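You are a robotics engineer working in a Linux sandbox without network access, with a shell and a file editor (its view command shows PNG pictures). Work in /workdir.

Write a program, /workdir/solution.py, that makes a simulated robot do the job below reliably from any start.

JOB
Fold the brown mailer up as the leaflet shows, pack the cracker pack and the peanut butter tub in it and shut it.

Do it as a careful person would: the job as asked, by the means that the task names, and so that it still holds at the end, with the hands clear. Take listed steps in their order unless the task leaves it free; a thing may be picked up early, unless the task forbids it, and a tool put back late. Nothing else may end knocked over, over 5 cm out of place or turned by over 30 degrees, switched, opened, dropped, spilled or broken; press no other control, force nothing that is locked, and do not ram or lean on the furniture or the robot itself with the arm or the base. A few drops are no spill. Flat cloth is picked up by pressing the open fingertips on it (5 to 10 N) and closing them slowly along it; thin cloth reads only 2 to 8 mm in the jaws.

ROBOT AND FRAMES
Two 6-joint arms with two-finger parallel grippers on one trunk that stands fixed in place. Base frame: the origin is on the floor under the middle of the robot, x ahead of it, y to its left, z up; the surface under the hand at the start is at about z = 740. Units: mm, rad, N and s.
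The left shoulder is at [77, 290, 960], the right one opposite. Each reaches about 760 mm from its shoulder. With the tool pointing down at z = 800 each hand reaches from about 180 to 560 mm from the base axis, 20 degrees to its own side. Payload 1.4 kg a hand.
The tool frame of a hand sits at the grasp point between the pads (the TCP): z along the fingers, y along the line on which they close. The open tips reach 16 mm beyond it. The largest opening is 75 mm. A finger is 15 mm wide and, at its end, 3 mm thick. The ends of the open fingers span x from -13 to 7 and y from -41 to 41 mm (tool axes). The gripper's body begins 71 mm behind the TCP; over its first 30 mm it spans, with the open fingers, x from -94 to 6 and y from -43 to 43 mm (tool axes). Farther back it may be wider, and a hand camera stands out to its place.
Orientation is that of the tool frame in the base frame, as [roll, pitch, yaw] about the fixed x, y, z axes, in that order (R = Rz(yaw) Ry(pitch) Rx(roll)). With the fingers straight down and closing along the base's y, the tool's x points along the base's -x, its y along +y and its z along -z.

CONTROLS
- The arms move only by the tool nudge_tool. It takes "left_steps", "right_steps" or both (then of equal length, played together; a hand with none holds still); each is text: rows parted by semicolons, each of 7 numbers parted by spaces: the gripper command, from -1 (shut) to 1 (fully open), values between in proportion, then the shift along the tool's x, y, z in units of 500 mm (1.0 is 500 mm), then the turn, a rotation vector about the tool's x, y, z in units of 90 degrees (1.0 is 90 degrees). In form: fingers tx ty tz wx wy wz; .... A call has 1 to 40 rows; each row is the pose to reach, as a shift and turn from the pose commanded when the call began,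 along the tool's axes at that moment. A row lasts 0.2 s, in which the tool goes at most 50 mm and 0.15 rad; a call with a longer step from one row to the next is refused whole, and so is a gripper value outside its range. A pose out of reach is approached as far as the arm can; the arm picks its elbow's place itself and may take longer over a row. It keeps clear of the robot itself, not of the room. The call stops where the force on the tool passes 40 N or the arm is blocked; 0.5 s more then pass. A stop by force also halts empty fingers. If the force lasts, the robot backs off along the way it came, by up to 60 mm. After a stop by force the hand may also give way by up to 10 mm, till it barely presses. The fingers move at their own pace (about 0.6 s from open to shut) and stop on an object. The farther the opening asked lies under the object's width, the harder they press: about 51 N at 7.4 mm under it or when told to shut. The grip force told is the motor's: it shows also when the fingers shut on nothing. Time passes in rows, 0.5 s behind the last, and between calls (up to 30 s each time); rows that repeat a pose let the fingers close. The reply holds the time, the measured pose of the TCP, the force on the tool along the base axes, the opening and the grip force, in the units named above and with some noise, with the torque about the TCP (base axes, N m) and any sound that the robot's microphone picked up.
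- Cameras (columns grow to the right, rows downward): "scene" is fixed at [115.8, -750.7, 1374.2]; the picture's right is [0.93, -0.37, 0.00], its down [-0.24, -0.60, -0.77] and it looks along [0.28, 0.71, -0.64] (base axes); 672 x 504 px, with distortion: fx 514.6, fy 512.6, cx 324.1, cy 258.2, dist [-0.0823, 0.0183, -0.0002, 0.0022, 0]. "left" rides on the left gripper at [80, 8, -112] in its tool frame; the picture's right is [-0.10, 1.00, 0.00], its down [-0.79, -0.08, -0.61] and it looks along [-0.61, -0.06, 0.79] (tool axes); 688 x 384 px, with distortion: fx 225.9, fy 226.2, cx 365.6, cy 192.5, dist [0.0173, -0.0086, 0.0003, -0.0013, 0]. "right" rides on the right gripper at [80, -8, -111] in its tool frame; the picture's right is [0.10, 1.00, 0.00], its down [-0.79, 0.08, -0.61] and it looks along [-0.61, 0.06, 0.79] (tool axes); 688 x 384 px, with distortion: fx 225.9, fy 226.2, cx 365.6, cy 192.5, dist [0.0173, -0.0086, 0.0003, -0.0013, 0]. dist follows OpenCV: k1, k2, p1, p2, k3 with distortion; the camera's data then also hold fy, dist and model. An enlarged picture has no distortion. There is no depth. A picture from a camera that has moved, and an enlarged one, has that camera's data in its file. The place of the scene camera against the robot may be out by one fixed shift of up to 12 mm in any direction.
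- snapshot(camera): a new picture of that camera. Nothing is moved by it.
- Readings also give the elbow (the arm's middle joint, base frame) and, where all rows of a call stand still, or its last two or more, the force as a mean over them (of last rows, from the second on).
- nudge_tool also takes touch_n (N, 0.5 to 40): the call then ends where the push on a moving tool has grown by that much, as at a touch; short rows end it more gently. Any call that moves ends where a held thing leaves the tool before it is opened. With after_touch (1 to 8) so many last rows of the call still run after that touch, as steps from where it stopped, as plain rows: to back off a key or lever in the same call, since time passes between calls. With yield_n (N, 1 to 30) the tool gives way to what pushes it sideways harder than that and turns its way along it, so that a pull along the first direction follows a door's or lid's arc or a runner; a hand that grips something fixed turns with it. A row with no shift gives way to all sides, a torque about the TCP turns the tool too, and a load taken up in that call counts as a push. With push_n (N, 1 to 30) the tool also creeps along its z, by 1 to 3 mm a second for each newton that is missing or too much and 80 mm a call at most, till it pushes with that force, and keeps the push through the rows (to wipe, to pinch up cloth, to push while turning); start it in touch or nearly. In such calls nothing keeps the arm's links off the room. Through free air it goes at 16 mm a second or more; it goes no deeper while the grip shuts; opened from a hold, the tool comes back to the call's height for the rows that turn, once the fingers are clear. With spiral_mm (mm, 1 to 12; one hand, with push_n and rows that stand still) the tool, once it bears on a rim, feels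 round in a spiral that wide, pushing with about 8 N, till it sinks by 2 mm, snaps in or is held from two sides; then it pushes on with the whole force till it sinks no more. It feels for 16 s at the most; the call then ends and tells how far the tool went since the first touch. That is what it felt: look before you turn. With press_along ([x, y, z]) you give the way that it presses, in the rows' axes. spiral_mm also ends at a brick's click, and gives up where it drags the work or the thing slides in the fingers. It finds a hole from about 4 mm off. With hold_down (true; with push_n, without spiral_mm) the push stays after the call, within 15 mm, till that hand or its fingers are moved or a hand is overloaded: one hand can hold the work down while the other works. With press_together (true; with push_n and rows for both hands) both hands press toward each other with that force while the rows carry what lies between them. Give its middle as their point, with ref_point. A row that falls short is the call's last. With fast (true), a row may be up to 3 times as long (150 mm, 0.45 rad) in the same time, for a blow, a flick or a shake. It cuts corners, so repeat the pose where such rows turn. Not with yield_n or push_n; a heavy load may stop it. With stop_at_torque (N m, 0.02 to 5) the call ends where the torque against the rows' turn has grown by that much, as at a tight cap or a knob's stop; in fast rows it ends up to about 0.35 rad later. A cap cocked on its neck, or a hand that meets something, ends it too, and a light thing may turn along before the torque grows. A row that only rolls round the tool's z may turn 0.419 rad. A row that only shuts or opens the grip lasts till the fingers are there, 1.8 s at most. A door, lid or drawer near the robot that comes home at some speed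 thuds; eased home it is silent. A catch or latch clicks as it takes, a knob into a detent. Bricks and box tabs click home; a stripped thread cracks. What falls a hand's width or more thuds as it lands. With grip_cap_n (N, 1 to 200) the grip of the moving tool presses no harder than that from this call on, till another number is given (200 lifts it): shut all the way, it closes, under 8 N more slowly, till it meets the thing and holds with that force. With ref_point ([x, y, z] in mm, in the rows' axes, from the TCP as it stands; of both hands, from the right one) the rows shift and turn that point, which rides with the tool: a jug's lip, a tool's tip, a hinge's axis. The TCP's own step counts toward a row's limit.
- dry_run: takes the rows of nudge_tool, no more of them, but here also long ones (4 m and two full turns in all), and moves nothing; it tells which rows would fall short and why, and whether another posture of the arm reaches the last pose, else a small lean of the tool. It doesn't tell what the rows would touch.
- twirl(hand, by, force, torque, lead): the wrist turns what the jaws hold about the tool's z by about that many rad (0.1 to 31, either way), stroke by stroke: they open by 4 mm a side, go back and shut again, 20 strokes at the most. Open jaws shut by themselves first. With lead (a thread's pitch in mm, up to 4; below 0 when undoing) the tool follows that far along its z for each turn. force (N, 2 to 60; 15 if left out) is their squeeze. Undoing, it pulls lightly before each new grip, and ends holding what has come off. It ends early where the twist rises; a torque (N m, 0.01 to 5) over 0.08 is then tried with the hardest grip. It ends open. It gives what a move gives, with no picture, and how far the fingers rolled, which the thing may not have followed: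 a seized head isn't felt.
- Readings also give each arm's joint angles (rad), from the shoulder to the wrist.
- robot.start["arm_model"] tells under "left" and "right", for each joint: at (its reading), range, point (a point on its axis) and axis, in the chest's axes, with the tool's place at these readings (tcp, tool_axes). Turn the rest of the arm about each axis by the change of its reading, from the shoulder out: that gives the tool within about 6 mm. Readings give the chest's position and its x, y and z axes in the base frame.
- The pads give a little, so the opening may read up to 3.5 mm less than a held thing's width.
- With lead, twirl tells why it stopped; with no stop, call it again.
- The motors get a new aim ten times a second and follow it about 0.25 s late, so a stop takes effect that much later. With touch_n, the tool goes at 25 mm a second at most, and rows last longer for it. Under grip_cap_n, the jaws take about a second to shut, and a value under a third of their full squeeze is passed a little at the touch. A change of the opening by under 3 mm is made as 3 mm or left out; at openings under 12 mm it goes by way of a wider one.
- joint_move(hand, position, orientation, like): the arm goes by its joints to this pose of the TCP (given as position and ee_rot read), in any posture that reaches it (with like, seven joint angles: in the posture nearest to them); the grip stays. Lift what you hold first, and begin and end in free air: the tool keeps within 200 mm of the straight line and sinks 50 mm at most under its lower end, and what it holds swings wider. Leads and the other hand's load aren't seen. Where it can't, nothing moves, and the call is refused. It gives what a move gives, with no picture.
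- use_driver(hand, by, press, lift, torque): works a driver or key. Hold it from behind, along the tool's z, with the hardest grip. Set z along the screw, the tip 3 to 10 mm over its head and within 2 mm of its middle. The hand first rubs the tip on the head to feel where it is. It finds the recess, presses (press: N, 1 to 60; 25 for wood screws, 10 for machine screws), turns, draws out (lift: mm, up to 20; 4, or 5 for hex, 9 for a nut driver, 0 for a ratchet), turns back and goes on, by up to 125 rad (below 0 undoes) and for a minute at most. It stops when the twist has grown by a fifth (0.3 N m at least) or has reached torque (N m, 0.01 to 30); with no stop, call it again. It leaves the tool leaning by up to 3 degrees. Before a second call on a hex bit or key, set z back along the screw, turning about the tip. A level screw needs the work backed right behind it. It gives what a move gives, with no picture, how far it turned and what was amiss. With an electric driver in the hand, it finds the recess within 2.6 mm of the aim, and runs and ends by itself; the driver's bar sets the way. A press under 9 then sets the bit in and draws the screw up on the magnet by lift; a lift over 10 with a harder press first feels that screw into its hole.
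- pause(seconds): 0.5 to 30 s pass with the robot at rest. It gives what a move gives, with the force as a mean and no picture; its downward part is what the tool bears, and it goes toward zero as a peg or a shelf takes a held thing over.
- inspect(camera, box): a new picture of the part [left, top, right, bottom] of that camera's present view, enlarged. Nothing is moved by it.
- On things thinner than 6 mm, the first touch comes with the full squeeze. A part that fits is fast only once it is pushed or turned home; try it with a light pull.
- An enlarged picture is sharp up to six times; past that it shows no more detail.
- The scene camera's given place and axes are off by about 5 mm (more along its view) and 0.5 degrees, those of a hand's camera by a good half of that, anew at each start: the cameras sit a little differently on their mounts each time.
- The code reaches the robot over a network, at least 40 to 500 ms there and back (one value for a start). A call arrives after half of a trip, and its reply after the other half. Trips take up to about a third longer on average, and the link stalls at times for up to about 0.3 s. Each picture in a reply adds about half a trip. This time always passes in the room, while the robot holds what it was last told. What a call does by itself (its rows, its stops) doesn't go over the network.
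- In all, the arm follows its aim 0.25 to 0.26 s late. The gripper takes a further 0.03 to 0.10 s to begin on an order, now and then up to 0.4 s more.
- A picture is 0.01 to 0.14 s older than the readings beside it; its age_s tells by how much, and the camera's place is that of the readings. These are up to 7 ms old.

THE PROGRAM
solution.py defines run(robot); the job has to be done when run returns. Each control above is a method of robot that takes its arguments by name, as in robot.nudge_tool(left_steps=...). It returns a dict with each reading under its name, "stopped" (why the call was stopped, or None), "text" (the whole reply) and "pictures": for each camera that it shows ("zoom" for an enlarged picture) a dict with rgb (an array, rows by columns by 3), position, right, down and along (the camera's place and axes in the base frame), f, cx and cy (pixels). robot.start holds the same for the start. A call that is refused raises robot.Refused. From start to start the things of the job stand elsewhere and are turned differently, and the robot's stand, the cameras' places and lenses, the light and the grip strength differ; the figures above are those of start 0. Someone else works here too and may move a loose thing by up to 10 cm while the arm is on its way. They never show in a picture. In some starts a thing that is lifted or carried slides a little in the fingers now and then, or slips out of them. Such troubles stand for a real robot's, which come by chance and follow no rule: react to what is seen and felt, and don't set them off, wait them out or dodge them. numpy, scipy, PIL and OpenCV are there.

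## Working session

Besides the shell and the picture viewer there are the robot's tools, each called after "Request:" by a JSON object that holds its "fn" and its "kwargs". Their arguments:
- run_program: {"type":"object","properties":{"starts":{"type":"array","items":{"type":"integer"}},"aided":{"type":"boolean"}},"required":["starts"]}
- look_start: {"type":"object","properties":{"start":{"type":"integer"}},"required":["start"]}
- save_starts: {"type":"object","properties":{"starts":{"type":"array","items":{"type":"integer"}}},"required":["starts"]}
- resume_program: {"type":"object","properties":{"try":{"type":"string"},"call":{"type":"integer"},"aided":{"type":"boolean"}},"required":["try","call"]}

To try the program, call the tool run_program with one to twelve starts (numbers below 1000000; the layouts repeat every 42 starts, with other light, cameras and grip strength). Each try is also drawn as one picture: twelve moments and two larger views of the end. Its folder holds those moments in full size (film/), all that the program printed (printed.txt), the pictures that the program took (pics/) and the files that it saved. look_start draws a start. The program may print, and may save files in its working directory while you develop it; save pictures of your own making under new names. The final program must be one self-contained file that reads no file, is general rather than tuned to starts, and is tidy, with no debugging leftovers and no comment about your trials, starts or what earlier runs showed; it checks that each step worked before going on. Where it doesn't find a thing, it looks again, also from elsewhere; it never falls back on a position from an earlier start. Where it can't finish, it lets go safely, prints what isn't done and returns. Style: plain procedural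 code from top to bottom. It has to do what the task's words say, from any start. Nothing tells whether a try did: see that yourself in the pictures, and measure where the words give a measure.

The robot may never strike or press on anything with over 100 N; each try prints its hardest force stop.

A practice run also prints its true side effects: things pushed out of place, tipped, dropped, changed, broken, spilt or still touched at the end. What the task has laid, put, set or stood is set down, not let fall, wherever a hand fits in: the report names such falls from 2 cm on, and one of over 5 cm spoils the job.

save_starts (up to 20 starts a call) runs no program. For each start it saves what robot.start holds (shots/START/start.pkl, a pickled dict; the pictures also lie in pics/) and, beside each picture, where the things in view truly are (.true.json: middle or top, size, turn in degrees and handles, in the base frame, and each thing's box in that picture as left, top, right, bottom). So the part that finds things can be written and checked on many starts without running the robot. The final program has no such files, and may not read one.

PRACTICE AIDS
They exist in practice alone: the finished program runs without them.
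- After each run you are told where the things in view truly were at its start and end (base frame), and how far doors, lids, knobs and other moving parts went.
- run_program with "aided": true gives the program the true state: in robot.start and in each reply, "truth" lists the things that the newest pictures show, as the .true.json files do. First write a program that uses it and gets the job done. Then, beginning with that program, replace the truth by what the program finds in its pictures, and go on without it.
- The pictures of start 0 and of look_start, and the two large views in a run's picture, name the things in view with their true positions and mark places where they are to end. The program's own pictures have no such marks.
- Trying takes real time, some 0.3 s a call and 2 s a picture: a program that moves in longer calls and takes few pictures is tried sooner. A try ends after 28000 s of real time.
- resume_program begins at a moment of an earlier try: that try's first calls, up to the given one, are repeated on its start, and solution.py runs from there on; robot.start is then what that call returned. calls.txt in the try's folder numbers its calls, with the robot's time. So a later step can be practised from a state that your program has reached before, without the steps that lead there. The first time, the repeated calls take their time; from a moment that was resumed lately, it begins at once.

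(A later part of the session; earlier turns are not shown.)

```bash
cd /workdir; cat runs/108_start22/log.txt | cut -c1-260; cat src/d_arm.py src/f_hands.py
```

```text
RESUMED /workdir/runs/100_start22/mark_217.pkl
  raise_side left c222 box [390  18  -2]  lo=90 lt=10 li=7
  break_top_crease left c225 box [389  18  -2]  lfe=91 lt=55 li=12
    look c226 l ok [0.7] 1s err [-7.1 -3.5 -0.5] lo=51(89)!! lt=63(55)!! li=3(12)!!
  STOP 238 quiet<roll_inner_wall in row 2 (left hand): the held thing left the tool; the commanded pose i
  SOUND 238 heard: click, click
forced A90 B80 C99 ears 90 90 | inner u3 w90 z22 r=49.6 gap=9.5 | outer u3 w109 z22 r=21 gap=-1.2 | o19 box [0. 0. 0.] F [ 0.1  0.  -0.2]
  seat_tabs left -> True c245 box [390  17  -2]  lbe=90 lt=82 li=98
  leave_side_wall left c248 box [390  17  -2]  lfe=90
== roll_side left t=669 c248 box [390  17  -2]  F=90 B=89 lfe=90 lbe=90 lo=90 lt=82 li=97 rfe=90 rbe=90 ro=90 rt=83 ri=97
>> The mailer is not folded, packed or shut: stopped after roll_side left.

# ---------------------------------------------------------------- the arms
# state['x'] holds all that is estimated from pictures, state['P'] its covariance: for each arm its joint offsets,
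# sag, joint gains, base and camera mount errors; the scene camera's error; the mailer's x, y and turn.

JOINT_RANGE = np.array([[-2.58, 2.58], [-1.535, 2.059], [0.035, 3.054], [-1.535, 1.535], [0.035, 3.106], [-2.059, 2.059]])
JOINT_STIFFNESS = np.array([80, 80, 80, 10, 10, 10.0])
LINK_WEIGHT = np.array([14.4, 9.6, 4.6, 3.9, 7.8])
STRAIGHT_ELBOW = 0.45
WRIST_TO_TCP = np.array([44.0, 0.0, 166.3])
BLOCK = {'left': slice(0, 30), 'right': slice(30, 60), 'scene': slice(60, 66), 'mailer': slice(66, 69)}
MM_DEG = np.array([1, 1, 1, np.pi / 180, np.pi / 180, np.pi / 180])
ARM_MEAN = np.r_[np.zeros(6), 0, 0.05, 0.12, 0.4, 0.4, 0.4, np.zeros(18)]
ARM_SPREAD = np.r_[1, 1.5, 1.5, 3, 2.5, 3.5, 0.01, 0.08, 0.1, 0.4, 0.6, 0.6, 0.5, 0.4, 0.6, 0.6, 0.4, 0.2,
                   4, 4, 3, 0.4, 0.7, 0.1, 2, 2, 2, 0.3, 0.3, 0.3]


class Failure(Exception):
    pass


def arm_chain(hand, q):
    """The tool's pose at joint angles q, with a point on each joint's axis and that axis."""
    s = SIDE[hand]
    R, p, points, axes = np.eye(3), np.array([60, 300 * s, 960.0]), [], []
    for link, axis, angle in (((0, 0, 0), (0, 0, -s), q[0]), ((20, 0, 0), (0, 1, 0), q[1]),
                              ((0, 0, 264), (0, 1, 0), q[2]), ((-60, 0, 245), (0, 1, 0), q[3] - np.pi / 2),
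                              ((74, 0, 0), (0, 0, s), q[4] - np.pi / 2), ((0, 0, 0), (-s, 0, 0), q[5])):
        p = p + R @ link
        points.append(p)
        axes.append(R @ axis)
        R = R @ spin(np.multiply(axis, angle))
    R = R @ [[0, 0, 1], [0, 1, 0], [-1, 0, 0]]
    return pose(p + R @ WRIST_TO_TCP, R), np.array(points), np.array(axes)


def joints_for(hand, T):
    """Joint angles that give the tool pose T, or come as near as the arm's length allows."""
    s = SIDE[hand]
    wrist = T[:3, 3] - T[:3, :3] @ WRIST_TO_TCP - (60, 300 * s, 960)
    heading = np.arctan2(wrist[1], wrist[0])
    R = spin([0, 0, -heading]) @ T[:3, :3]
    pitch, swing = np.arctan2(-R[2, 2], R[0, 2]), np.arcsin(np.clip(R[1, 2], -1, 1))
    across = (spin([0, pitch, 0]) @ spin([0, 0, swing])).T @ R[:, 1]
    out, up = np.hypot(*wrist[:2]) - 20 - 74 * np.cos(pitch), wrist[2] + 74 * np.sin(pitch)
    upper, fore = 264.0, np.hypot(245, 60)
    elbow = np.arccos(np.clip((out ** 2 + up ** 2 - upper ** 2 - fore ** 2) / (2 * upper * fore), -1, 0.99))
    shoulder = np.arctan2(out, up) - np.arctan2(fore * np.sin(elbow), upper + fore * np.cos(elbow))
    elbow += np.arctan2(60, 245)
    return np.array([-s * heading, shoulder, elbow, pitch - shoulder - elbow + np.pi / 2, np.pi / 2 + s * swing,
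                     -s * np.arctan2(across[2], across[1])])


def joint_margin(hand, T):
    q = joints_for(hand, T)
    return min((q - JOINT_RANGE[:, 0]).min(), (JOINT_RANGE[:, 1] - q).min(), q[2] - STRAIGHT_ELBOW)


def joint_errors(hand, q, errors):
    T, p, axes = arm_chain(hand, q)
    centres = np.array([(p[1] + p[2]) / 2, (p[2] + p[3]) / 2, (p[3] + p[4]) / 2, p[4], carry(T, (-30, 0, -100))])
    lever = (centres[None] - p[:, None]) / 1000
    load = np.triu(lever[..., 0] * axes[:, 1:2] - lever[..., 1] * axes[:, :1], -1) @ LINK_WEIGHT
    return np.radians(errors[0] + errors[1] * load + errors[2] * (q - (0.5, 0.5, 1.5, 0.8, 1.5, 0.5)))


def base_error(hand, errors):
    base = pose((60, 300 * SIDE[hand], 960))
    return base @ untwist(errors[3] * MM_DEG) @ inverse(base)


def true_tool(hand, reading, x=None):
    """Where the tool truly is when the robot reads this pose."""
    errors, q = (state['x'] if x is None else x)[BLOCK[hand]].reshape(5, 6), joints_for(hand, reading)
    return base_error(hand, errors) @ arm_chain(hand, q + joint_errors(hand, q, errors))[0]


def reading_for(hand, T):
    """The pose to command so that the tool truly gets to T."""
    errors = state['x'][BLOCK[hand]].reshape(5, 6)
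    goal = joints_for(hand, inverse(base_error(hand, errors)) @ T)
    q = goal - joint_errors(hand, goal - joint_errors(hand, goal, errors), errors)
    return arm_chain(hand, np.clip(q, JOINT_RANGE[:, 0] + 0.015, JOINT_RANGE[:, 1] - 0.015))[0]


def pressing(hand, T, force, point=TIP):
    """The pose to aim at so that the soft arm, held at T, pushes with this force (base axes) at a point of the tool."""
    q = joints_for(hand, T)
    _, points, axes = arm_chain(hand, q)
    torques = np.cross(axes, (carry(T, point) - points) / 1000) @ force
    return arm_chain(hand, q + torques / JOINT_STIFFNESS)[0]


def reading(hand):
    reply = state['reply']
    return pose(reply[hand + '_position'], Rotation.from_euler('xyz', reply[hand + '_ee_rot']).as_matrix())


def tool(hand):
    return true_tool(hand, reading(hand))


def aimed(hand):
    return true_tool(hand, state['command'][hand])


def begin(robot):
    state.update(robot=robot, reply=robot.start, opening={hand: 75.0 for hand in HANDS}, unsure=set(),
                 folds={}, latched=set(), clicks=0, random=np.random.default_rng(0),
                 x=np.r_[ARM_MEAN, ARM_MEAN, np.zeros(6), 360, 0, 0],
                 P=np.diag(np.r_[ARM_SPREAD, ARM_SPREAD, 8, 8, 8, 0.5, 0.5, 0.5, 70, 90, 30] ** 2))
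    state['command'] = {hand: reading(hand) for hand in HANDS}
    state['mount'] = {hand: inverse(reading(hand)) @ given_pose(robot.start['pictures'][hand]) for hand in HANDS}


# ---------------------------------------------------------------- moving

def on_the_way(hand, A, B, share):
    """A pose on the straight line from A to B; wide turns are made as the joints would make them."""
    T = between(A, B, share)
    if apart(A, B)[1] > 0.5 and share < 1:
        T[:3, :3] = arm_chain(hand, (1 - share) * joints_for(hand, A) + share * joints_for(hand, B))[0][:3, :3]
    return T


def plan_rows(paths, step):
    """One command and opening a row, taking the hands together through their lists of true poses and openings."""
    rows = {hand: [(state['command'][hand], state['opening'][hand])] for hand in paths}
    at = {hand: (aimed(hand), state['opening'][hand]) for hand in paths}
    for k in range(max(len(path) for path in paths.values())):
        to = {hand: path[min(k, len(path) - 1)] for hand, path in paths.items()}
        gaps = np.array([apart(at[hand][0], to[hand][0]) for hand in paths])
        count = max(1, int(np.ceil((gaps / (step, min(0.13, step / 100))).max() - 0.01)))
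        for share in np.arange(1, count + 1) / count:
            goals = {hand: reading_for(hand, on_the_way(hand, at[hand][0], to[hand][0], share)) for hand in paths}
            parts = int(max(np.divide(apart(rows[hand][-1][0], T), (48, 0.145)).max() for hand, T in goals.items())) + 1
            for hand, T in goals.items():
                opening = at[hand][1] + share * (to[hand][1] - at[hand][1])
                rows[hand] += [(between(rows[hand][-1][0], T, (i + 1) / parts), opening) for i in range(parts)]
        at = to
    return {hand: line[1:] for hand, line in rows.items()}


def with_openings(hand, path):
    """A pose, or a list of poses and (pose, opening) pairs, as a list of pairs."""
    opening, pairs = state['opening'][hand], []
    for item in path if isinstance(path, list) else [path]:
        T, opening = item if isinstance(item, tuple) else (item, opening)
        pairs.append((T, opening))
    return pairs


def play(rows, options):
    """Sends up to 40 rows for each hand. Gives the number of rows that were played before any stop."""
    steps = {}
    for hand, line in rows.items():
        back = inverse(state['command'][hand])
        numbers = [np.r_[opening / 37.5 - 1, twist(back @ T) / np.repeat([500, np.pi / 2], 3)] for T, opening in line]
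        steps[hand + '_steps'] = '; '.join(' '.join('%.5f' % n for n in row) for row in numbers)
    reply = state['reply'] = state['robot'].nudge_tool(**steps, **options)
    last = re.search(r'(?:stopped in|as far as the arm can:) row (\d+)', (reply['stopped'] or '') + reply['text'])
    done = int(last[1]) if last else len(line)
    state['clicks'] += reply['text'].count('click')
    for hand, line in rows.items():
        state['command'][hand], state['opening'][hand] = line[done - 1]
    for hand in HANDS:
        if reply['stopped'] or hand + ' hand out of reach' in reply['text']:
            state['command'][hand] = reading(hand)
            state['unsure'].add(hand)
    return done


def move(paths, step=40.0, **options):
    """Plays a path for each hand named, in steps of so many millimetres. Gives False if a hand was blocked."""
    rows = plan_rows({hand: with_openings(hand, path) for hand, path in paths.items()}, step)
    waiting = {hand: (state['command'][hand], state['opening'][hand]) for hand in HANDS if hand not in paths}
    while len(next(iter(rows.values()))):
        done = play({hand: line[:40] for hand, line in rows.items()}, options)
        rows = {hand: line[done:] for hand, line in rows.items()}
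        stopped = state['reply']['stopped']
        blocked = bool(stopped) and 'held thing' not in stopped or 'would meet' in state['reply']['text']
        if stopped or 'out of reach' in state['reply']['text']:
            goals = {hand: line[0] for hand, line in rows.items() if line and not blocked}
            goals.update(waiting if stopped else {})
            if goals:
                play(plan_rows({hand: [(true_tool(hand, T), opening)] for hand, (T, opening) in goals.items()}, 10), {})
        if blocked:
            return False
    return True


def resync(hands):
    """After a stop the robot's command is only known roughly; in free air a move by the joints sets it anew."""
    for hand in hands:
        T = state['command'][hand]
        if hand in state['unsure'] or apart(T, reading(hand))[0] > 10:
            try:
                state['reply'] = state['robot'].joint_move(
                    hand=hand, position=T[:3, 3].tolist(), like=list(state['reply'][hand + '_joint angles']),
                    orientation=Rotation.from_matrix(T[:3, :3]).as_euler('xyz').tolist())
                state['unsure'].discard(hand)
            except state['robot'].Refused:
                pass


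def pause(seconds):
    state['reply'] = state['robot'].pause(seconds=seconds)


def set_grip(hand, opening, newtons=200):
    """Opens or shuts a hand where it stands, and gives the opening that it then reads."""
    move({hand: [(aimed(hand), opening)] * 5}, grip_cap_n=newtons)
    return state['reply'][hand + '_opening']


def settle(goals, tolerance=1.5, tries=3):
    """Works off the joints' friction: corrects the aim till the fingertips stand at their goals."""
    for _ in range(tries):
        misses = {hand: carry(goal, TIP) - carry(tool(hand), TIP) for hand, goal in goals.items()}
        off = {hand: miss for hand, miss in misses.items() if np.linalg.norm(miss) > tolerance}
        if not off:
            return
        move({hand: pose(0.8 * np.clip(miss, -8, 8)) @ aimed(hand) for hand, miss in off.items()})



# ---------------------------------------------------------------- hand poses and plain moves

ON_TABLE = pose((0, 0, TABLE))
VIEWPOINTS = ((-30, 155, 130, 35, 20, 10), (-50, 130, 170, 15, 10, 15), (-10, 190, 150, 60, 25, 10))
LID_VIEWPOINTS = ((-100, 165, 200, 100, 35, 0), (-20, 280, 190, 20, 10, 10), (10, 180, 290, 20, 10, 20))


def other(hand):
    return HANDS[1 - HANDS.index(hand)]


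def polar(radius, degrees):
    return radius * np.array([np.cos(np.radians(degrees)), np.sin(np.radians(degrees))])


def fold(name):
    return state['folds'].get(name, 0.0)


def mailer_place():
    return state['x'][BLOCK['mailer']].copy()


def spot(hand, u, w, z, yaw=0.0, out=0.0, lean=0.0, frame=None):
    """The pose with the fingertips at u, w (towards the hand's own side) and z of the mailer.

    In degrees: yaw turns the fingers' heel inwards, out tips the hand to its own side, lean tips it to the robot.
    """
    s = SIDE[hand]
    R = turn('zyx', -s * yaw, -lean, -s * out) @ DOWN
    return (mailer_pose() if frame is None else frame) @ pose(np.array([u, s * w, z]) - R @ TIP, R)


def raised(T, height):
    return pose((0, 0, height)) @ T


def backed(T, distance):
    return T @ pose((0, 0, -distance))


def within_reach(hand, T):
    """T, tipped about the fingertips towards the shoulder as far as the arm needs."""
    tip = carry(T, TIP)
    axis = np.cross(tip - (60, 300 * SIDE[hand], 0), (0, 0, 1))
    axis /= np.linalg.norm(axis)
    tipped = {degrees: pose(tip, spin(np.radians(degrees) * axis)) @ pose(-tip) @ T for degrees in range(0, 50, 2)}
    return tipped[max(tipped, key=lambda degrees: min(joint_margin(hand, tipped[degrees]), 0.13) - degrees / 400)]


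def pushing(hand, T, force):
    """The aim for pushing at T with a force given along u, w and z."""
    return pressing(hand, T, mailer_pose()[:3, :3] @ np.multiply(force, (1, SIDE[hand], 1)))


def press_down(goals, newtons):
    """Lands the fingertips gently on their places and leaves them pressing there."""
    move({hand: raised(T, 18) for hand, T in goals.items()}, step=25)
    move({hand: [T, pressing(hand, T, (0, 0, -newtons))] for hand, T in goals.items()}, step=6)


def lift_off(hands, height):
    move({hand: [tool(hand), raised(tool(hand), 12), within_reach(hand, raised(tool(hand), height))]
          for hand in hands}, step=20)


def shut_on_card(hands):
    move({hand: [(aimed(hand), 0)] * 5 for hand in hands}, grip_cap_n=200)
    return all(state['reply'][hand + '_opening'] > 1.2 for hand in hands)


def let_go(hands, opening):
    """Takes the load off the arms, so that they don't spring away, and opens the hands."""
    move({hand: [tool(hand)] * 2 for hand in hands}, step=8)
    move({hand: [(aimed(hand), opening)] * 5 for hand in hands}, grip_cap_n=200)


def stand_back(hands=HANDS, viewpoint=VIEWPOINTS[0]):
    move({hand: (within_reach(hand, spot(hand, *viewpoint)), 0) for hand in hands})
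    resync(hands)


def measure(ranges=None, hands=HANDS, viewpoints=VIEWPOINTS):
    """Takes the hands back and looks at the mailer, from other places too if need be."""
    loosen(4, 2)
    for viewpoint in viewpoints:
        stand_back(hands, viewpoint)
        if look(ranges, hands):
            return
    raise Failure('the mailer can no longer be made out')
```

```bash
cd /workdir; cat src/e_look.py src/g_survey.py src/z_run.py
```

```text
# ---------------------------------------------------------------- keeping track of the mailer

def mailer_pose(x=None):
    east, north, heading = (state['x'] if x is None else x)[BLOCK['mailer']]
    return pose((east, north, TABLE), spin([0, 0, np.radians(heading)]))


def camera_pose(view, x=None):
    x, camera = state['x'] if x is None else x, view['camera']
    if camera == 'scene':
        return view['pose'] @ untwist(x[BLOCK['scene']] * MM_DEG)
    mount = state['mount'][camera]
    return true_tool(camera, view['pose'] @ inverse(mount), x) @ mount @ untwist(x[BLOCK[camera]][24:] * MM_DEG)


def mailer_in(view, x=None):
    return inverse(camera_pose(view, x)) @ mailer_pose(x)


def arm_parts(hand):
    """Convex pieces of a whole arm, in the base frame."""
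    T = tool(hand)
    points = arm_chain(hand, joints_for(hand, T))[1]
    cube = np.array([(a, b, c) for a in (-1, 1) for b in (-1, 1) for c in (-1, 1)]) * 38.0
    links = [np.vstack([a + cube, b + cube]) for a, b in zip(points[:4], points[1:5])]
    return [carry(T, part) for part in hand_parts(state['reply'][hand + '_opening'])] + links


def open_view(picture, camera):
    """A prepared picture in which the robot's own parts are marked as hidden."""
    view = dict(prepare(picture), camera=camera)
    back = inverse(camera_pose(view))
    for hand in HANDS:
        if hand == camera:
            mount = inverse(state['mount'][hand])
            parts = [carry(mount, part) for part in hand_parts(state['reply'][hand + '_opening'])]
        else:
            parts = [carry(back, part) for part in arm_parts(hand)]
        hide(view, parts, int(view['K'][0, 0] / (32 if hand == camera else 100)))
    return view


def take_view(camera):
    return open_view(state['robot'].snapshot(camera=camera)['pictures'][camera], camera)


def expectation(view):
    """The mailer's expected pose in the camera's frame, its slopes by the estimate, and the covariance of its error."""
    x, expected = state['x'], mailer_in(view)
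    slopes = np.zeros((6, len(x)))
    for k in np.r_[BLOCK[view['camera']], BLOCK['mailer']]:
        slopes[:, k] = twist(inverse(expected) @ mailer_in(view, x + 0.01 * (np.arange(len(x)) == k))) / 0.01
    noise = np.diag((np.array([0.4, 0.4, 0.4, 0.05, 0.05, 0.05]) * MM_DEG) ** 2)
    if view['camera'] != 'scene':
        wrist = np.vstack([np.cross(np.eye(3), -inverse(expected)[:3, 3]).T, np.eye(3)])
        noise += wrist @ wrist.T * np.radians(0.2) ** 2
    return expected, slopes, slopes @ state['P'] @ slopes.T + noise


def search_poses(view, expected, spread, only):
    """The few most promising shifts and turns of the mailer within a wide spread."""
    root, random = np.linalg.cholesky(spread), state['random']
    points, shrink = random.normal(size=(3000, 6)) * 1.2, 0.3
    for blur in (7, 4, 2):
        changes = np.tile(np.eye(4), (len(points), 1, 1))
        changes[:, :3, 3] = points @ root.T[:, :3]
        changes[:, :3, :3] = Rotation.from_rotvec(points @ root.T[:, 3:]).as_matrix()
        scores = rate_poses(view, expected, state['folds'], changes, blur, only)
        scores = scores / (abs(scores).max() + 1e-9) - 0.006 * (points ** 2).sum(1)
        if blur > 2:
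            points = np.repeat(points[np.argsort(-scores)[:40]], 40, axis=0) + shrink * random.normal(size=(1600, 6))
            shrink *= 0.4
    return points[best_few(scores, points, 3, 0.6)] @ root.T


def match_view(view, only=NAMES, near=None):
    """Fits the panels named to a view, letting the folded creases give a little. near: a pose to start from."""
    folds = state['folds']
    free = [name for name in folds if name not in state['latched']]
    expected, slopes, spread = expectation(view)
    prior = np.diag(np.r_[np.zeros(6), np.full(len(free), 3.0 ** -2)])
    prior[:6, :6] = np.linalg.inv(spread)
    blur = view['K'][0, 0] * np.sqrt(np.trace(spread[:3, :3])) / np.linalg.norm(expected[:3, 3])
    starts = [np.zeros(6) if near is None else twist(inverse(expected) @ near)]
    if near is None and blur > 4:
        starts += list(search_poses(view, expected, spread, only))
    matches = []
    for start in starts:
        found, angles, information = fit_mailer(view, expected, folds, free, prior, np.r_[start, np.zeros(len(free))], only)
        strength, weight, _ = edge_support(view, found, angles, only)
        change = twist(inverse(expected) @ found)
        surprise = change @ prior[:6, :6] @ change
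        matches.append({'score': strength @ weight - 0.5 * surprise, 'support': strength @ weight / (weight.sum() + 10),
                        'surprise': surprise, 'pose': found, 'folds': angles, 'change': change, 'slopes': slopes,
                        'spread': spread, 'left_over': np.linalg.inv(information + prior)})
    return max(matches, key=lambda match: match['score'])


def absorb(match):
    """Takes a match into the estimate."""
    gain = state['P'] @ match['slopes'].T @ np.linalg.inv(match['spread'])
    state['x'] = state['x'] + gain @ match['change']
    state['P'] = state['P'] - gain @ (match['spread'] - match['left_over'][:6, :6]) @ gain.T
    state['folds'] = match['folds']


def loosen(shift, degrees):
    """The mailer may have moved by about this much."""
    state['P'] = state['P'] + np.diag(np.r_[np.zeros(66), shift, shift, degrees] ** 2)


def forget_mailer(place, spread):
    block = BLOCK['mailer']
    state['x'][block], state['P'][block], state['P'][:, block] = place, 0, 0
    state['P'][block, block] = np.diag(np.square(spread))


def search_blank(view):
    """The best match of the flat blank anywhere in front of the robot, and the place that it started from."""
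    grid = np.array([(x, y) for x in range(230, 500, 10) for y in range(-230, 231, 10)], float)
    found = []
    for heading in range(-56, 57, 7):
        forget_mailer((360, 0, heading), (1, 1, 1))
        changes = inverse(mailer_pose()) @ [pose((x, y, TABLE), mailer_pose()[:3, :3]) for x, y in grid]
        scores = rate_poses(view, mailer_in(view), {}, changes, 6)
        found += [(scores[k], *grid[k], heading) for k in best_few(scores, grid, 3, 35)]
    found = np.array(found)
    matches = []
    for k in best_few(found[:, 0], found[:, 1:] * (1, 1, 3), 5, 40):
        forget_mailer(found[k, 1:], (18, 18, 5))
        matches.append((match_view(view), found[k, 1:]))
    return max(matches, key=lambda pair: pair[0]['score'])


def without(creases):
    return [name for name in NAMES if not any(hangs_on(name, crease) for crease in creases)]


def evidence(views, poses, folds, only):
    """How much of the pictures' edges these folds explain; rims that fall on one another count once."""
    total = 0.0
    for view, T in zip(views, poses):
        strength, weight, where = edge_support(view, T, folds, only)
        crowd = np.exp(-cdist(where, where, 'sqeuclidean') / 12.5) @ weight
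        total += (strength - 0.3) @ (weight / np.maximum(crowd, 1.25))
    return total


def fit_views(views, ranges):
    """Places the mailer by its steady panels, tries each angle of the creases in ranges, then fits all together."""
    x, P, pending = state['x'], state['P'], list(ranges)
    matches = [match_view(view, without(pending)) for view in views]
    best = max(matches, key=lambda match: match['score'])
    absorb(best)
    poses = [(match if match is best else match_view(view, without(pending)))['pose']
             for view, match in zip(views, matches)]
    for name, (low, high) in ranges.items():
        pending.remove(name)
        trials = [{**state['folds'], name: angle} for angle in np.arange(low, high + 1, 3.0)]
        state['folds'] = max(trials, key=lambda folds: evidence(views, poses, folds, without(pending)))
    state.update(x=x, P=P)
    supports = []
    for view, T in zip(views, poses):
        match = match_view(view, near=T)
        absorb(match)
        supports.append(match['support'] if match['surprise'] < 40 else 0.0)
    return np.mean(supports)


def look(ranges=None, cameras=HANDS):
    """Finds the mailer anew. ranges: creases to be measured, each with the least and greatest angle it may have."""
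    views = [take_view(camera) for camera in cameras]
    before, results = {key: state[key] for key in ('x', 'P', 'folds')}, []
    for shift, degrees in ((0, 0), (20, 7), (55, 18)):
        state.update(before)
        loosen(shift, degrees)
        support = fit_views(views, ranges or {})
        results.append((support - shift / 2000, {key: state[key] for key in before}))
        if support > 0.58:
            break
    support, best = max(results, key=lambda result: result[0])
    state.update(best if support > 0.33 else before)
    return support > 0.33


# ---------------------------------------------------------------- finding and placing the blank

STATION = 380.0


def find_blank():
    for x, y, yaw in ((330, 130, 35), (300, 200, 60), (380, 110, 15)):
        move({hand: (spot(hand, x, y, 170, yaw, frame=ON_TABLE), 0) for hand in HANDS})
        views = [take_view(camera) for camera in HANDS]
        match, place = max((search_blank(view) for view in views), key=lambda pair: pair[0]['score'])
        forget_mailer(place, (18, 18, 5))
        absorb(match)
        if min(match_view(view)['support'] for view in views) > 0.3:
            for view in views:
                absorb(match_view(view))
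            state['station'] = np.clip(STATION, mailer_place()[0] - 35, mailer_place()[0] + 10)
            return
        state['x'][:60], state['P'] = np.r_[ARM_MEAN, ARM_MEAN], np.diag(np.r_[ARM_SPREAD, ARM_SPREAD, np.ones(9)] ** 2)
    raise Failure('the mailer was not found')


def survey(*viewpoints):
    """Looks at the flat blank from several poses, which also tells how far off the arms' readings are."""
    for viewpoint in viewpoints:
        frame = pose(mailer_pose()[:3, 3])
        move({hand: (within_reach(hand, spot(hand, *viewpoint, frame)), 0) for hand in HANDS})
        look()


def slide_mailer(goal):
    """Drags the blank to goal (x, y, turn) under both hands' fingertips, which turn along with it."""
    frames = [pose((x, y, TABLE), turn('z', heading)) for x, y, heading in np.linspace(mailer_place(), goal, 6)]
    touch = {hand: np.clip(3 * SIDE[hand] * mailer_place()[2], 0, 100) for hand in HANDS}
    paths = {hand: [within_reach(hand, spot(hand, u, 145, CARD, 35, 12, 0, frame)) for frame in frames]
             for hand, u in touch.items()}
    move({hand: (within_reach(hand, raised(path[0], 100)), 0) for hand, path in paths.items()})
    press_down({hand: path[0] for hand, path in paths.items()}, 9)
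    pulls = {hand: carry(path[-1], TIP) - carry(path[-2], TIP) for hand, path in paths.items()}
    move({hand: [pressing(hand, T, 5 * pulls[hand] / (np.linalg.norm(pulls[hand]) + 1.5) - (0, 0, 9)) for T in path[1:]]
          for hand, path in paths.items()}, step=12)
    for _ in range(2):
        misses = {hand: (carry(path[-1], TIP) - carry(tool(hand), TIP)) * (1, 1, 0) for hand, path in paths.items()}
        move({hand: pose(np.clip(miss, -15, 15)) @ aimed(hand) for hand, miss in misses.items()}, step=6)
    left, right = (carry(tool(hand), TIP)[:2] for hand in HANDS)
    slant = np.arctan2(touch['right'] - touch['left'], 290)
    heading = np.degrees(np.arctan2(right[0] - left[0], left[1] - right[1]) - slant)
    lift_off(HANDS, 90)
    forget_mailer((*(left + right) / 2 - polar(sum(touch.values()) / 2, heading), heading), (7, 7, 4))


def off_station(tolerance):
    return (abs(mailer_place() - (state['station'], 0, 0)) > tolerance).any()


def square_blank():
    """Lays the blank straight before the robot, short of the leaflet behind it and of the table's edge."""
    for viewpoints in ([(-30, 130, 70, 0, 40, 0), (20, 130, 140, 40, 4, 20)],
                       [(20, 150, 60, 70, 10, -10)], VIEWPOINTS[:1]):
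        if off_station((10, 12, 3)):
            slide_mailer((state['station'], 0, 0))
        survey(*viewpoints)


def keep_station():
    """Slides the blank back if it has strayed from where the hands can work on it."""
    for _ in range(4):
        if not off_station((18, 25, 7)):
            return
        slide_mailer((state['station'], 0, 0))
        measure()
    raise Failure('the mailer could not be laid straight')


# ---------------------------------------------------------------- the job

def withdraw():
    """Sets down a good that is still held, lets go of any card and takes both hands clear."""
    for name in GOODS:
        if holding(name):
            set_aside(name)
    let_go(HANDS, 36)
    for hand in HANDS:
        move({hand: backed(aimed(hand), 60)}, step=15)
    for hand in HANDS:
        move({hand: spot(hand, 300, 330, 190, 30, frame=ON_TABLE)})


def run(robot):
    begin(robot)
    still_to_do = 'folded, packed or shut'
    try:
        find_blank()
        survey((20, 130, 110, 80, 15, 0))
        places = {name: clear_away(name) for name in GOODS}
        square_blank()

        for hand in HANDS:
            fold_back_ear(hand)
        make_room_in_front()
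        fold_front_wall()
        for hand in HANDS:
            fold_front_ear(hand)
        hold_back_wall()

        roll_side('right')
        change_holder()
        roll_side('left')
        leave_side_wall('right')
        measure()
        for hand in HANDS:
            press_top(hand)
        measure()

        still_to_do = 'packed or shut'
        for name, place in places.items():
            pack_good(name, place)

        still_to_do = 'shut'
        measure_lid({'lid': (-9, 9)})
        bend_wings()
        bend_flap()
        tuck_wings()
        shut_lid()
        print('The mailer is folded, packed and shut.')
    except (Failure, robot.Refused) as reason:
        print('The mailer is not %s: %s.' % (still_to_do, reason))
    withdraw()
```

```bash
cd /workdir; cat src/j_goods.py src/k_lid.py
```

```text
# ---------------------------------------------------------------- the goods

PACK, TUB = 'cracker pack', 'peanut butter tub'
GRIP_HEIGHT = 4.0
RING = np.array([polar(1, degrees) for degrees in range(0, 360, 15)])
GOODS = {
    PACK: {'outline': np.array([(56, 28), (-56, 28), (-56, -28), (56, -28.0)]), 'width': 56, 'coloured': (0, 19),
           'hue': -1, 'hand': 'right', 'berth': 26},
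    TUB: {'outline': 26 * RING, 'width': 52, 'coloured': (17, 24), 'hue': 1, 'hand': 'left', 'berth': 57}}


def footprint(name, place):
    return GOODS[name]['outline'] @ turn('z', place[2])[:2, :2].T + place[:2]


def on_level(view, where, height):
    """Where the rays through these pixels meet the level at this height."""
    T = camera_pose(view)
    rays = np.c_[where, np.ones(len(where))] @ np.linalg.inv(view['K']).T @ T[:3, :3].T
    return T[:2, 3] + rays[:, :2] * ((height - T[2, 3]) / np.minimum(rays[:, 2], -0.05))[:, None]


def fit_good(view, name, contour, base):
    """The place (x, y, turn) that explains an outline in the picture, and the misfit in millimetres."""
    low, high = base + np.array(GOODS[name]['coloured'])
    eye, points = camera_pose(view)[:3, 3], on_level(view, contour, high)
    near_hidden = sample(cv2.dilate(view['hidden'], np.ones((5, 5)), borderValue=1), contour, 1.0) > 0.5
    clear = ~near_hidden[(points @ RING.T).argmax(0)]
    extent = (points @ RING.T).max(0)[clear]

    def misses(place):
        top = footprint(name, place)
        outline = np.vstack([top, eye[:2] + (top - eye[:2]) * (eye[2] - high) / (eye[2] - low)])
        return np.r_[(outline @ RING[clear].T).max(0) + place[3] - extent, 0.7 * place[3], 1e-3 * place[2]]

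    if clear.sum() < 12:
        return None, np.inf
    fits = [least_squares(misses, (*points.mean(0), heading, 0), loss='soft_l1') for heading in (-60, 0, 60)]
    best = min(fits, key=lambda fit: fit.cost)
    return best.x[:3], np.sqrt(np.mean(best.fun ** 2))


def spot_good(view, name, near, radius, base):
    """The place of a good whose underside is at the height base, within radius of near; None if it doesn't show."""
    hue, found = GOODS[name]['hue'] * view['hue'], [(None, np.inf)]
    around = cv2.medianBlur(cv2.resize(np.uint8(np.clip(hue * 40 + 128, 0, 255)), None, fx=0.125, fy=0.125), 41)
    contrast = hue - (cv2.resize(around, hue.shape[::-1]) - 128.0) / 40
    for level in (0.45, 0.7, 1.0):
        mask = cv2.morphologyEx(np.uint8((contrast > level) & (view['hidden'] < 0.5)), cv2.MORPH_CLOSE, np.ones((3, 3)))
        for contour in cv2.findContours(mask, cv2.RETR_EXTERNAL, cv2.CHAIN_APPROX_NONE)[0]:
            contour = np.float32(contour[:, 0])
            hull = cv2.convexHull(np.float32(on_level(view, contour, base + 20)))
            size = cv2.contourArea(hull) / cv2.contourArea(np.float32(GOODS[name]['outline']))
            if len(contour) > 25 and 0.5 < size < 2 and np.linalg.norm(hull[:, 0].mean(0) - near[:2]) < radius:
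                found.append(fit_good(view, name, contour, base))
    place, misfit = min(found, key=lambda pair: pair[1])
    return place if misfit < 3.5 else None


def find_good(name):
    """Searches the table on the good's own side."""
    hand = GOODS[name]['hand']
    for x, y, z, lean in ((350, 350, 190, 20), (350, 480, 190, 20), (400, 290, 170, 30), (300, 310, 200, 0)):
        move({hand: (spot(hand, x, y, z, 0, 0, lean, ON_TABLE), 0)})
        place = spot_good(take_view(hand), name, (450, SIDE[hand] * 370), 330, TABLE)
        if place is not None:
            return place
    raise Failure('the %s was not found' % name)


def over_good(name, place, height):
    """The hand across a good at place, its fingertips at this height, turned the way that the arm reaches best."""
    hand = GOODS[name]['hand']

    def across(yaw, level):
        return within_reach(hand, spot(hand, 0, 0, 0, yaw, frame=pose((*place[:2], level))))

    def ease(yaw):
        T = across(yaw, TABLE + 70)
        return min(joint_margin(hand, T), 0.4) - T[2, 2] - abs(yaw - 90) / 1000

    yaws = -SIDE[hand] * place[2] % 180 - np.array([0, 180]) if name == PACK else (90, 60, 30)
    return across(max(yaws, key=ease), height)


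def holding(name):
    hand = GOODS[name]['hand']
    return state['opening'][hand] == 0 and abs(state['reply'][hand + '_opening'] - GOODS[name]['width']) < 6


def pick_up(name, place):
    """Takes a good from the table, looking at it from close by first, as it may have been moved."""
    hand = GOODS[name]['hand']
    for attempt in range(8):
        move({hand: (over_good(name, place, TABLE + 70) @ pose((-20, 0, 0)), 75)})
        resync([hand])
        seen = spot_good(take_view(hand), name, place, 150, TABLE)
        steady = seen is not None and np.linalg.norm(seen[:2] - place[:2]) < 15
        place = find_good(name) if seen is None else seen
        if steady:
            grasp = over_good(name, place, TABLE + GRIP_HEIGHT)
            move({hand: raised(grasp, 36)}, step=25)
            settle({hand: raised(grasp, 34)})
            lag = (carry(aimed(hand), TIP) - carry(tool(hand), TIP)) * (1, 1, 0)
            move({hand: pose(lag) @ raised(grasp, -8 - attempt)}, step=6)
            set_grip(hand, 0, 12)
            move({hand: raised(grasp, 18)}, step=8)
            if holding(name):
                return
            set_grip(hand, 75)
            lift_off([hand], 60)
    raise Failure('the %s could not be picked up' % name)


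def put_down(name, path):
    """Lowers a held good along path and, if it has got there, opens a little. Then the hand goes back up."""
    hand = GOODS[name]['hand']
    move({hand: path}, step=8)
    arrived = carry(tool(hand), TIP)[2] < carry(path[-1], TIP)[2] + 12
    if arrived:
        set_grip(hand, GOODS[name]['width'] + 10)
    move({hand: [raised(path[-1], 30), within_reach(hand, raised(path[-1], 85))]}, step=15)
    return arrived


def set_aside(name):
    """Sets a held good on the table, well clear of the blank."""
    hand = GOODS[name]['hand']
    place = np.array([420, SIDE[hand] * (340 + GOODS[name]['outline'].max()), 90])
    move({hand: over_good(name, place, max(carry(tool(hand), TIP)[2], TABLE + 22))}, step=20)
    put_down(name, [over_good(name, place, TABLE + GRIP_HEIGHT)])


def clear_away(name):
    """Sets a good farther out if it lies where the blank's side will be worked on. Gives its place."""
    place = find_good(name)
    for _ in range(4):
        if (SIDE[GOODS[name]['hand']] * footprint(name, place)[:, 1]).min() > 320:
            return place
        pick_up(name, place)
        set_aside(name)
        place = find_good(name)
    raise Failure('the %s could not be moved out of the way' % name)


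def over_tray(hand, w):
    """Above the tray, and so far to the front that the wrist stays clear of the upright lid."""
    return spot(hand, -35, w, 98, 90)


def beside_tray(hand):
    return spot(hand, -30, 300, 130, 60)


def spot_in_tray(name):
    """The good's u, w and turn in the tray, seen from over_tray; None if it isn't there."""
    hand = GOODS[name]['hand']
    place = spot_good(take_view(hand), name, mailer_place(), 110, TABLE + CARD)
    if place is not None:
        u, v, _ = carry(inverse(mailer_pose()), (*place[:2], TABLE))
        return np.array([u, SIDE[hand] * v, (place[2] - mailer_place()[2]) % 180 - 90])


def lay_in_tray(name):
    hand, berth = GOODS[name]['hand'], GOODS[name]['berth']
    look(cameras=[hand])
    tip = carry(tool(hand), TIP)
    seen = spot_good(take_view(hand), name, tip, 70, tip[2] - GRIP_HEIGHT)
    offset = 0.0 if seen is None else np.clip((tip[:2] - seen[:2]) @ mailer_pose()[:2, 1] * SIDE[hand], -30, 30)
    entry, goal = (spot(hand, 4, w + offset, CARD + GRIP_HEIGHT + 2, 90, 0, 10) for w in (berth + 6, berth))
    move({hand: [raised(entry, 80), raised(entry, 35)]}, step=15)
    arrived = put_down(name, [raised(entry, 4), goal])
    move({hand: over_tray(hand, berth + 20)}, step=20)
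    return arrived


def pack_good(name, place):
    """Lays a good on the tray's floor, so that the lid's wings and flap can go in beside it."""
    hand = GOODS[name]['hand']
    for _ in range(4):
        move({side: beside_tray(side) for side in HANDS})
        pick_up(name, place)
        way = [spot(hand, -35, w, z, 90) for w, z in ((310, 22), (230, 22), (190, 98))]
        if move({hand: way + [over_tray(hand, GOODS[name]['berth'])]}, step=25) and holding(name):
            lay_in_tray(name)
        if holding(name):
            move({hand: way[::-1]}, step=25)
            set_aside(name)
        else:
            move({hand: (over_tray(hand, GOODS[name]['berth'] + 20), 75)})
            packed = spot_in_tray(name) is not None
            move({hand: [over_tray(hand, 190), beside_tray(hand)]})
            if packed:
                return
        place = find_good(name)
    raise Failure('the %s could not be packed' % name)


# ---------------------------------------------------------------- the lid

WINGS = {hand: hand + ' wing' for hand in HANDS}
TRAY_STATION = np.array([370.0, 0, 0])


def measure_lid(ranges, hands=HANDS):
    measure(ranges, hands, LID_VIEWPOINTS)


def on_panel(hand, name, u, w, tipped, changes):
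    """The hand astride a panel, its fingertips at u, w of the flat blank, reaching in over the far edge."""
    panel = mailer_pose() @ panel_poses({**state['folds'], **changes})[name]
    return spot(hand, 0, 0, 0, 90, tipped, frame=panel @ pose((u, SIDE[hand] * w, CARD / 2), turn('y', 90)))


def on_wing(hand, degrees):
    return on_panel(hand, WINGS[hand], 205, 128, 48, {WINGS[hand]: degrees})


def on_flap(flap, lid):
    return on_panel('right', 'flap', 302, 48, 40, {'flap': flap, 'lid': lid})


def lid_frame(degrees):
    """At the lid's hinge: z along the lid, x out of its back."""
    return mailer_pose() @ panel_poses({**state['folds'], 'lid': degrees})['lid'] @ pose((135.5, 0, CARD / 2), turn('y', 90))


def pinch(grasps):
    move({hand: (backed(T, 70), 45) for hand, T in grasps.items()})
    move(grasps, step=15)
    settle(grasps)
    return shut_on_card(list(grasps))


def unpinch(hands):
    let_go(hands, 30)
    move({hand: backed(aimed(hand), 65) for hand in hands}, step=15)


def keep_tray():
    """Draws the tray back by a side wall if it has strayed from where the hands can work on the lid."""
    for _ in range(2):
        if (abs(mailer_place() - TRAY_STATION) < (22, 22, 5)).all() or fold('lid') > 12:
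            return
        if pinch({'right': spot('right', -34, 105, 54, lean=34)}):
            grasp = inverse(mailer_pose()) @ tool('right')
            state['x'][BLOCK['mailer']] = TRAY_STATION
            move({'right': pushing('right', mailer_pose() @ grasp, (0, 0, -2))}, step=6)
            loosen(6, 2)
        unpinch(['right'])
        measure_lid({})


def bend_wings():
    """Turns each wing far in by its edge, while the other hand steadies the lid, so that a finger gets a hold on its back."""
    for attempt in range(3):
        if min(fold(name) for name in WINGS.values()) > 56:
            return
        keep_tray()
        if pinch({hand: on_wing(hand, fold(WINGS[hand])) for hand in HANDS}):
            for hand in HANDS:
                angles = np.r_[np.linspace(fold(WINGS[hand]), 124, 9), [124] * (18 + 10 * attempt), 105, 85, 65, 46]
                move({hand: [on_wing(hand, degrees) for degrees in angles]}, step=12)
            move({hand: on_wing(hand, 62) for hand in HANDS}, step=12)
        unpinch(HANDS)
        measure_lid({'flap': (fold('flap') - 12, fold('flap') + 6), **{name: (0, 84) for name in WINGS.values()}})
    raise Failure("the lid's wings could not be bent")


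def bend_flap():
    """Turns the flap far in by its edge. To spare the wrist, the lid is leant back meanwhile and the tray held down."""
    for attempt in range(3):
        if fold('flap') > 58:
            return
        keep_tray()
        start, most = (fold('flap') + 16, fold('lid') - 4), (122, -40)
        hold = spot('left', -15, 102, 72, 90, 22, 15)
        move({'left': (raised(hold, 70), 0)})
        press_down({'left': hold}, 14)
        if pinch({'right': on_flap(*start)}):
            there = [pushing('right', on_flap(*angles), (0, 0, -4)) for angles in np.linspace(start, most, 10)]
            back = [on_flap(*angles) for angles in np.linspace(most, (62, 12), 6)]
            move({'right': there + there[-1:] * (18 + 10 * attempt) + back + [on_flap(66, 2)]}, step=12)
        unpinch(['right'])
        lift_off(['left'], 70)
        measure_lid({'lid': (-21, 21), 'flap': (0, 84)})
    raise Failure("the lid's flap could not be bent")


def wing_jaws(hand, wing, behind=1.5, inward=0.0):
    """From the side: one finger on the back of a wing, pushing inwards, the other so far behind the lid."""
    w, depth = polar(36, wing) + (97, 0) + polar(4, wing - 90)
    T = spot(hand, (behind - depth) / 2, w, 72, 90, 68, frame=lid_frame(fold('lid')))
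    return pushing(hand, T, (0, -inward, 0)), behind + depth


def sweep_wings(gaps):
    """Sweeps both wings round at once, so that the pushes cancel, and squeezes each to its gap against the lid."""
    starts = {hand: min(fold(WINGS[hand]), 90) - 22 for hand in HANDS}
    jaws = {hand: wing_jaws(hand, starts[hand], 12) for hand in HANDS}
    move({hand: [(backed(T, 70), opening), backed(T, 40)] for hand, (T, opening) in jaws.items()})
    move(jaws, step=15)
    settle({hand: T for hand, (T, _) in jaws.items()})
    move({hand: [wing_jaws(hand, start + share * (118 - start), behind, 5.5 * share ** 2)
                 for share, behind in ((0.33, 12), (0.66, 12), (0.85, 10), (1, 2))]
          + [wing_jaws(hand, degrees, inward=inward) for degrees, inward in ((135, 4.5), (150, 3))]
          + [(wing_jaws(hand, 162, inward=1)[0], gaps[hand])] * 7 for hand, start in starts.items()}, step=6)
    move({hand: [tool(hand), (tool(hand), 25)] + [wing_jaws(hand, degrees, 8) for degrees in (140, 115, 90, 70)]
          + [backed(wing_jaws(hand, 70, 8)[0], 50)] for hand in HANDS}, step=12)


def tuck_wings():
    """Bends the wings till they stand square to the lid by themselves, and so will pass inside the walls."""
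    for gap in (15, 12, 9, 6):
        keep_tray()
        sweep_wings({hand: gap if fold(name) < 84 else 22 for hand, name in WINGS.items()})
        measure_lid({'lid': (-15, 15), **{name: (45, 111) for name in WINGS.values()}})
        if min(fold(name) for name in WINGS.values()) >= 84:
            return
    raise Failure("the lid's wings do not stay in")


def on_corner(lid, flap, tipped, opening, newtons=0.0):
    """The right hand over the lid's far edge, its nearer fingertip on the back of the flap, pushing along the lid."""
    place = carry(lid_frame(lid) @ pose((0, 0, 128.5), turn('y', -flap)), (3, 0, 42))
    T = spot('right', opening / 2, 20, 0, 90, 37, frame=pose(place, mailer_pose()[:3, :3] @ turn('y', -tipped)))
    return pressing('right', T, -newtons * lid_frame(lid)[:3, 2]), opening


def on_lid(lid, tipped, opening, newtons=0.0):
    """The right hand's farther fingertip on the back of the lid."""
    frame = pose(carry(lid_frame(lid), (3, 0, 90)), mailer_pose()[:3, :3] @ turn('y', -tipped))
    return pushing('right', spot('right', -opening / 2, 20, 0, 90, 37, frame=frame), (0, 0, -newtons)), opening


def squeeze_corner():
    """Pushes the flap down against the upright lid, and closes the fingers on the wedge that the two then make."""
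    lid, flap = fold('lid'), fold('flap')
    start = on_corner(lid, flap - 10, -3, 62)[0]
    move({'right': (within_reach('right', backed(start, 40)), 62)})
    move({'right': start}, step=15)
    settle({'right': start})
    stages = ((0, 0, -5, 62, 0), (3, 90, -10, 57, 2.5), (7, 105, -13, 52, 4), (11, 120, -17, 45, 4.5), (12, 124, -17, 42, 3))
    move({'right': [on_corner(lid + more, max(flap, degrees), lid + tipped, opening, newtons)
                    for more, degrees, tipped, opening, newtons in stages]}, step=5)


def tuck_flap():
    """Lowers the squeezed corner till the flap is behind the front wall, and lets the flap go while holding the lid."""
    arc = [about_crease(tool('right'), 'lid', degrees) for degrees in np.linspace(0, 72 - fold('lid'), 9)]
    release = [on_lid(72, 28, 55, 1.5), on_lid(73, 15, 75, 1.5)]
    move({'right': [pushing('right', T, (0, 0, -3)) for T in arc[1:]] + release}, step=6)


def press_lid():
    """Presses the lid home with the farther finger; the hand tips so that the nearer one stays above the front wall."""
    path = [on_lid(degrees, tipped, 75, 4) for degrees, tipped in ((74, 5), (78, -3), (84, -5), (90, -5))]
    move({'right': path + [on_lid(90, -5, 75, 10)] * 15}, step=5)


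def flap_tucked():
    return fold('lid') > 62 and fold('flap') > 85


def shut_lid():
    for _ in range(4):
        if flap_tucked():
            move({'right': [(raised(on_lid(fold('lid'), 15, 75)[0], height), 75) for height in (70, 15)]}, step=25)
        else:
            keep_tray()
            squeeze_corner()
            measure_lid({'lid': (-6, 60), 'flap': (45, 147)}, ['left'])
            if fold('flap') > 112:
                tuck_flap()
                measure_lid({'lid': (24, 87), 'flap': (45, 120)}, ['left'])
        if flap_tucked():
            press_lid()
        set_grip('right', 75)
        lift_off(['right'], 80)
        measure_lid({'lid': (-6, 96), 'flap': (45, 111)})
        if fold('lid') > 86:
            return
    raise Failure('the lid does not stay shut')
```

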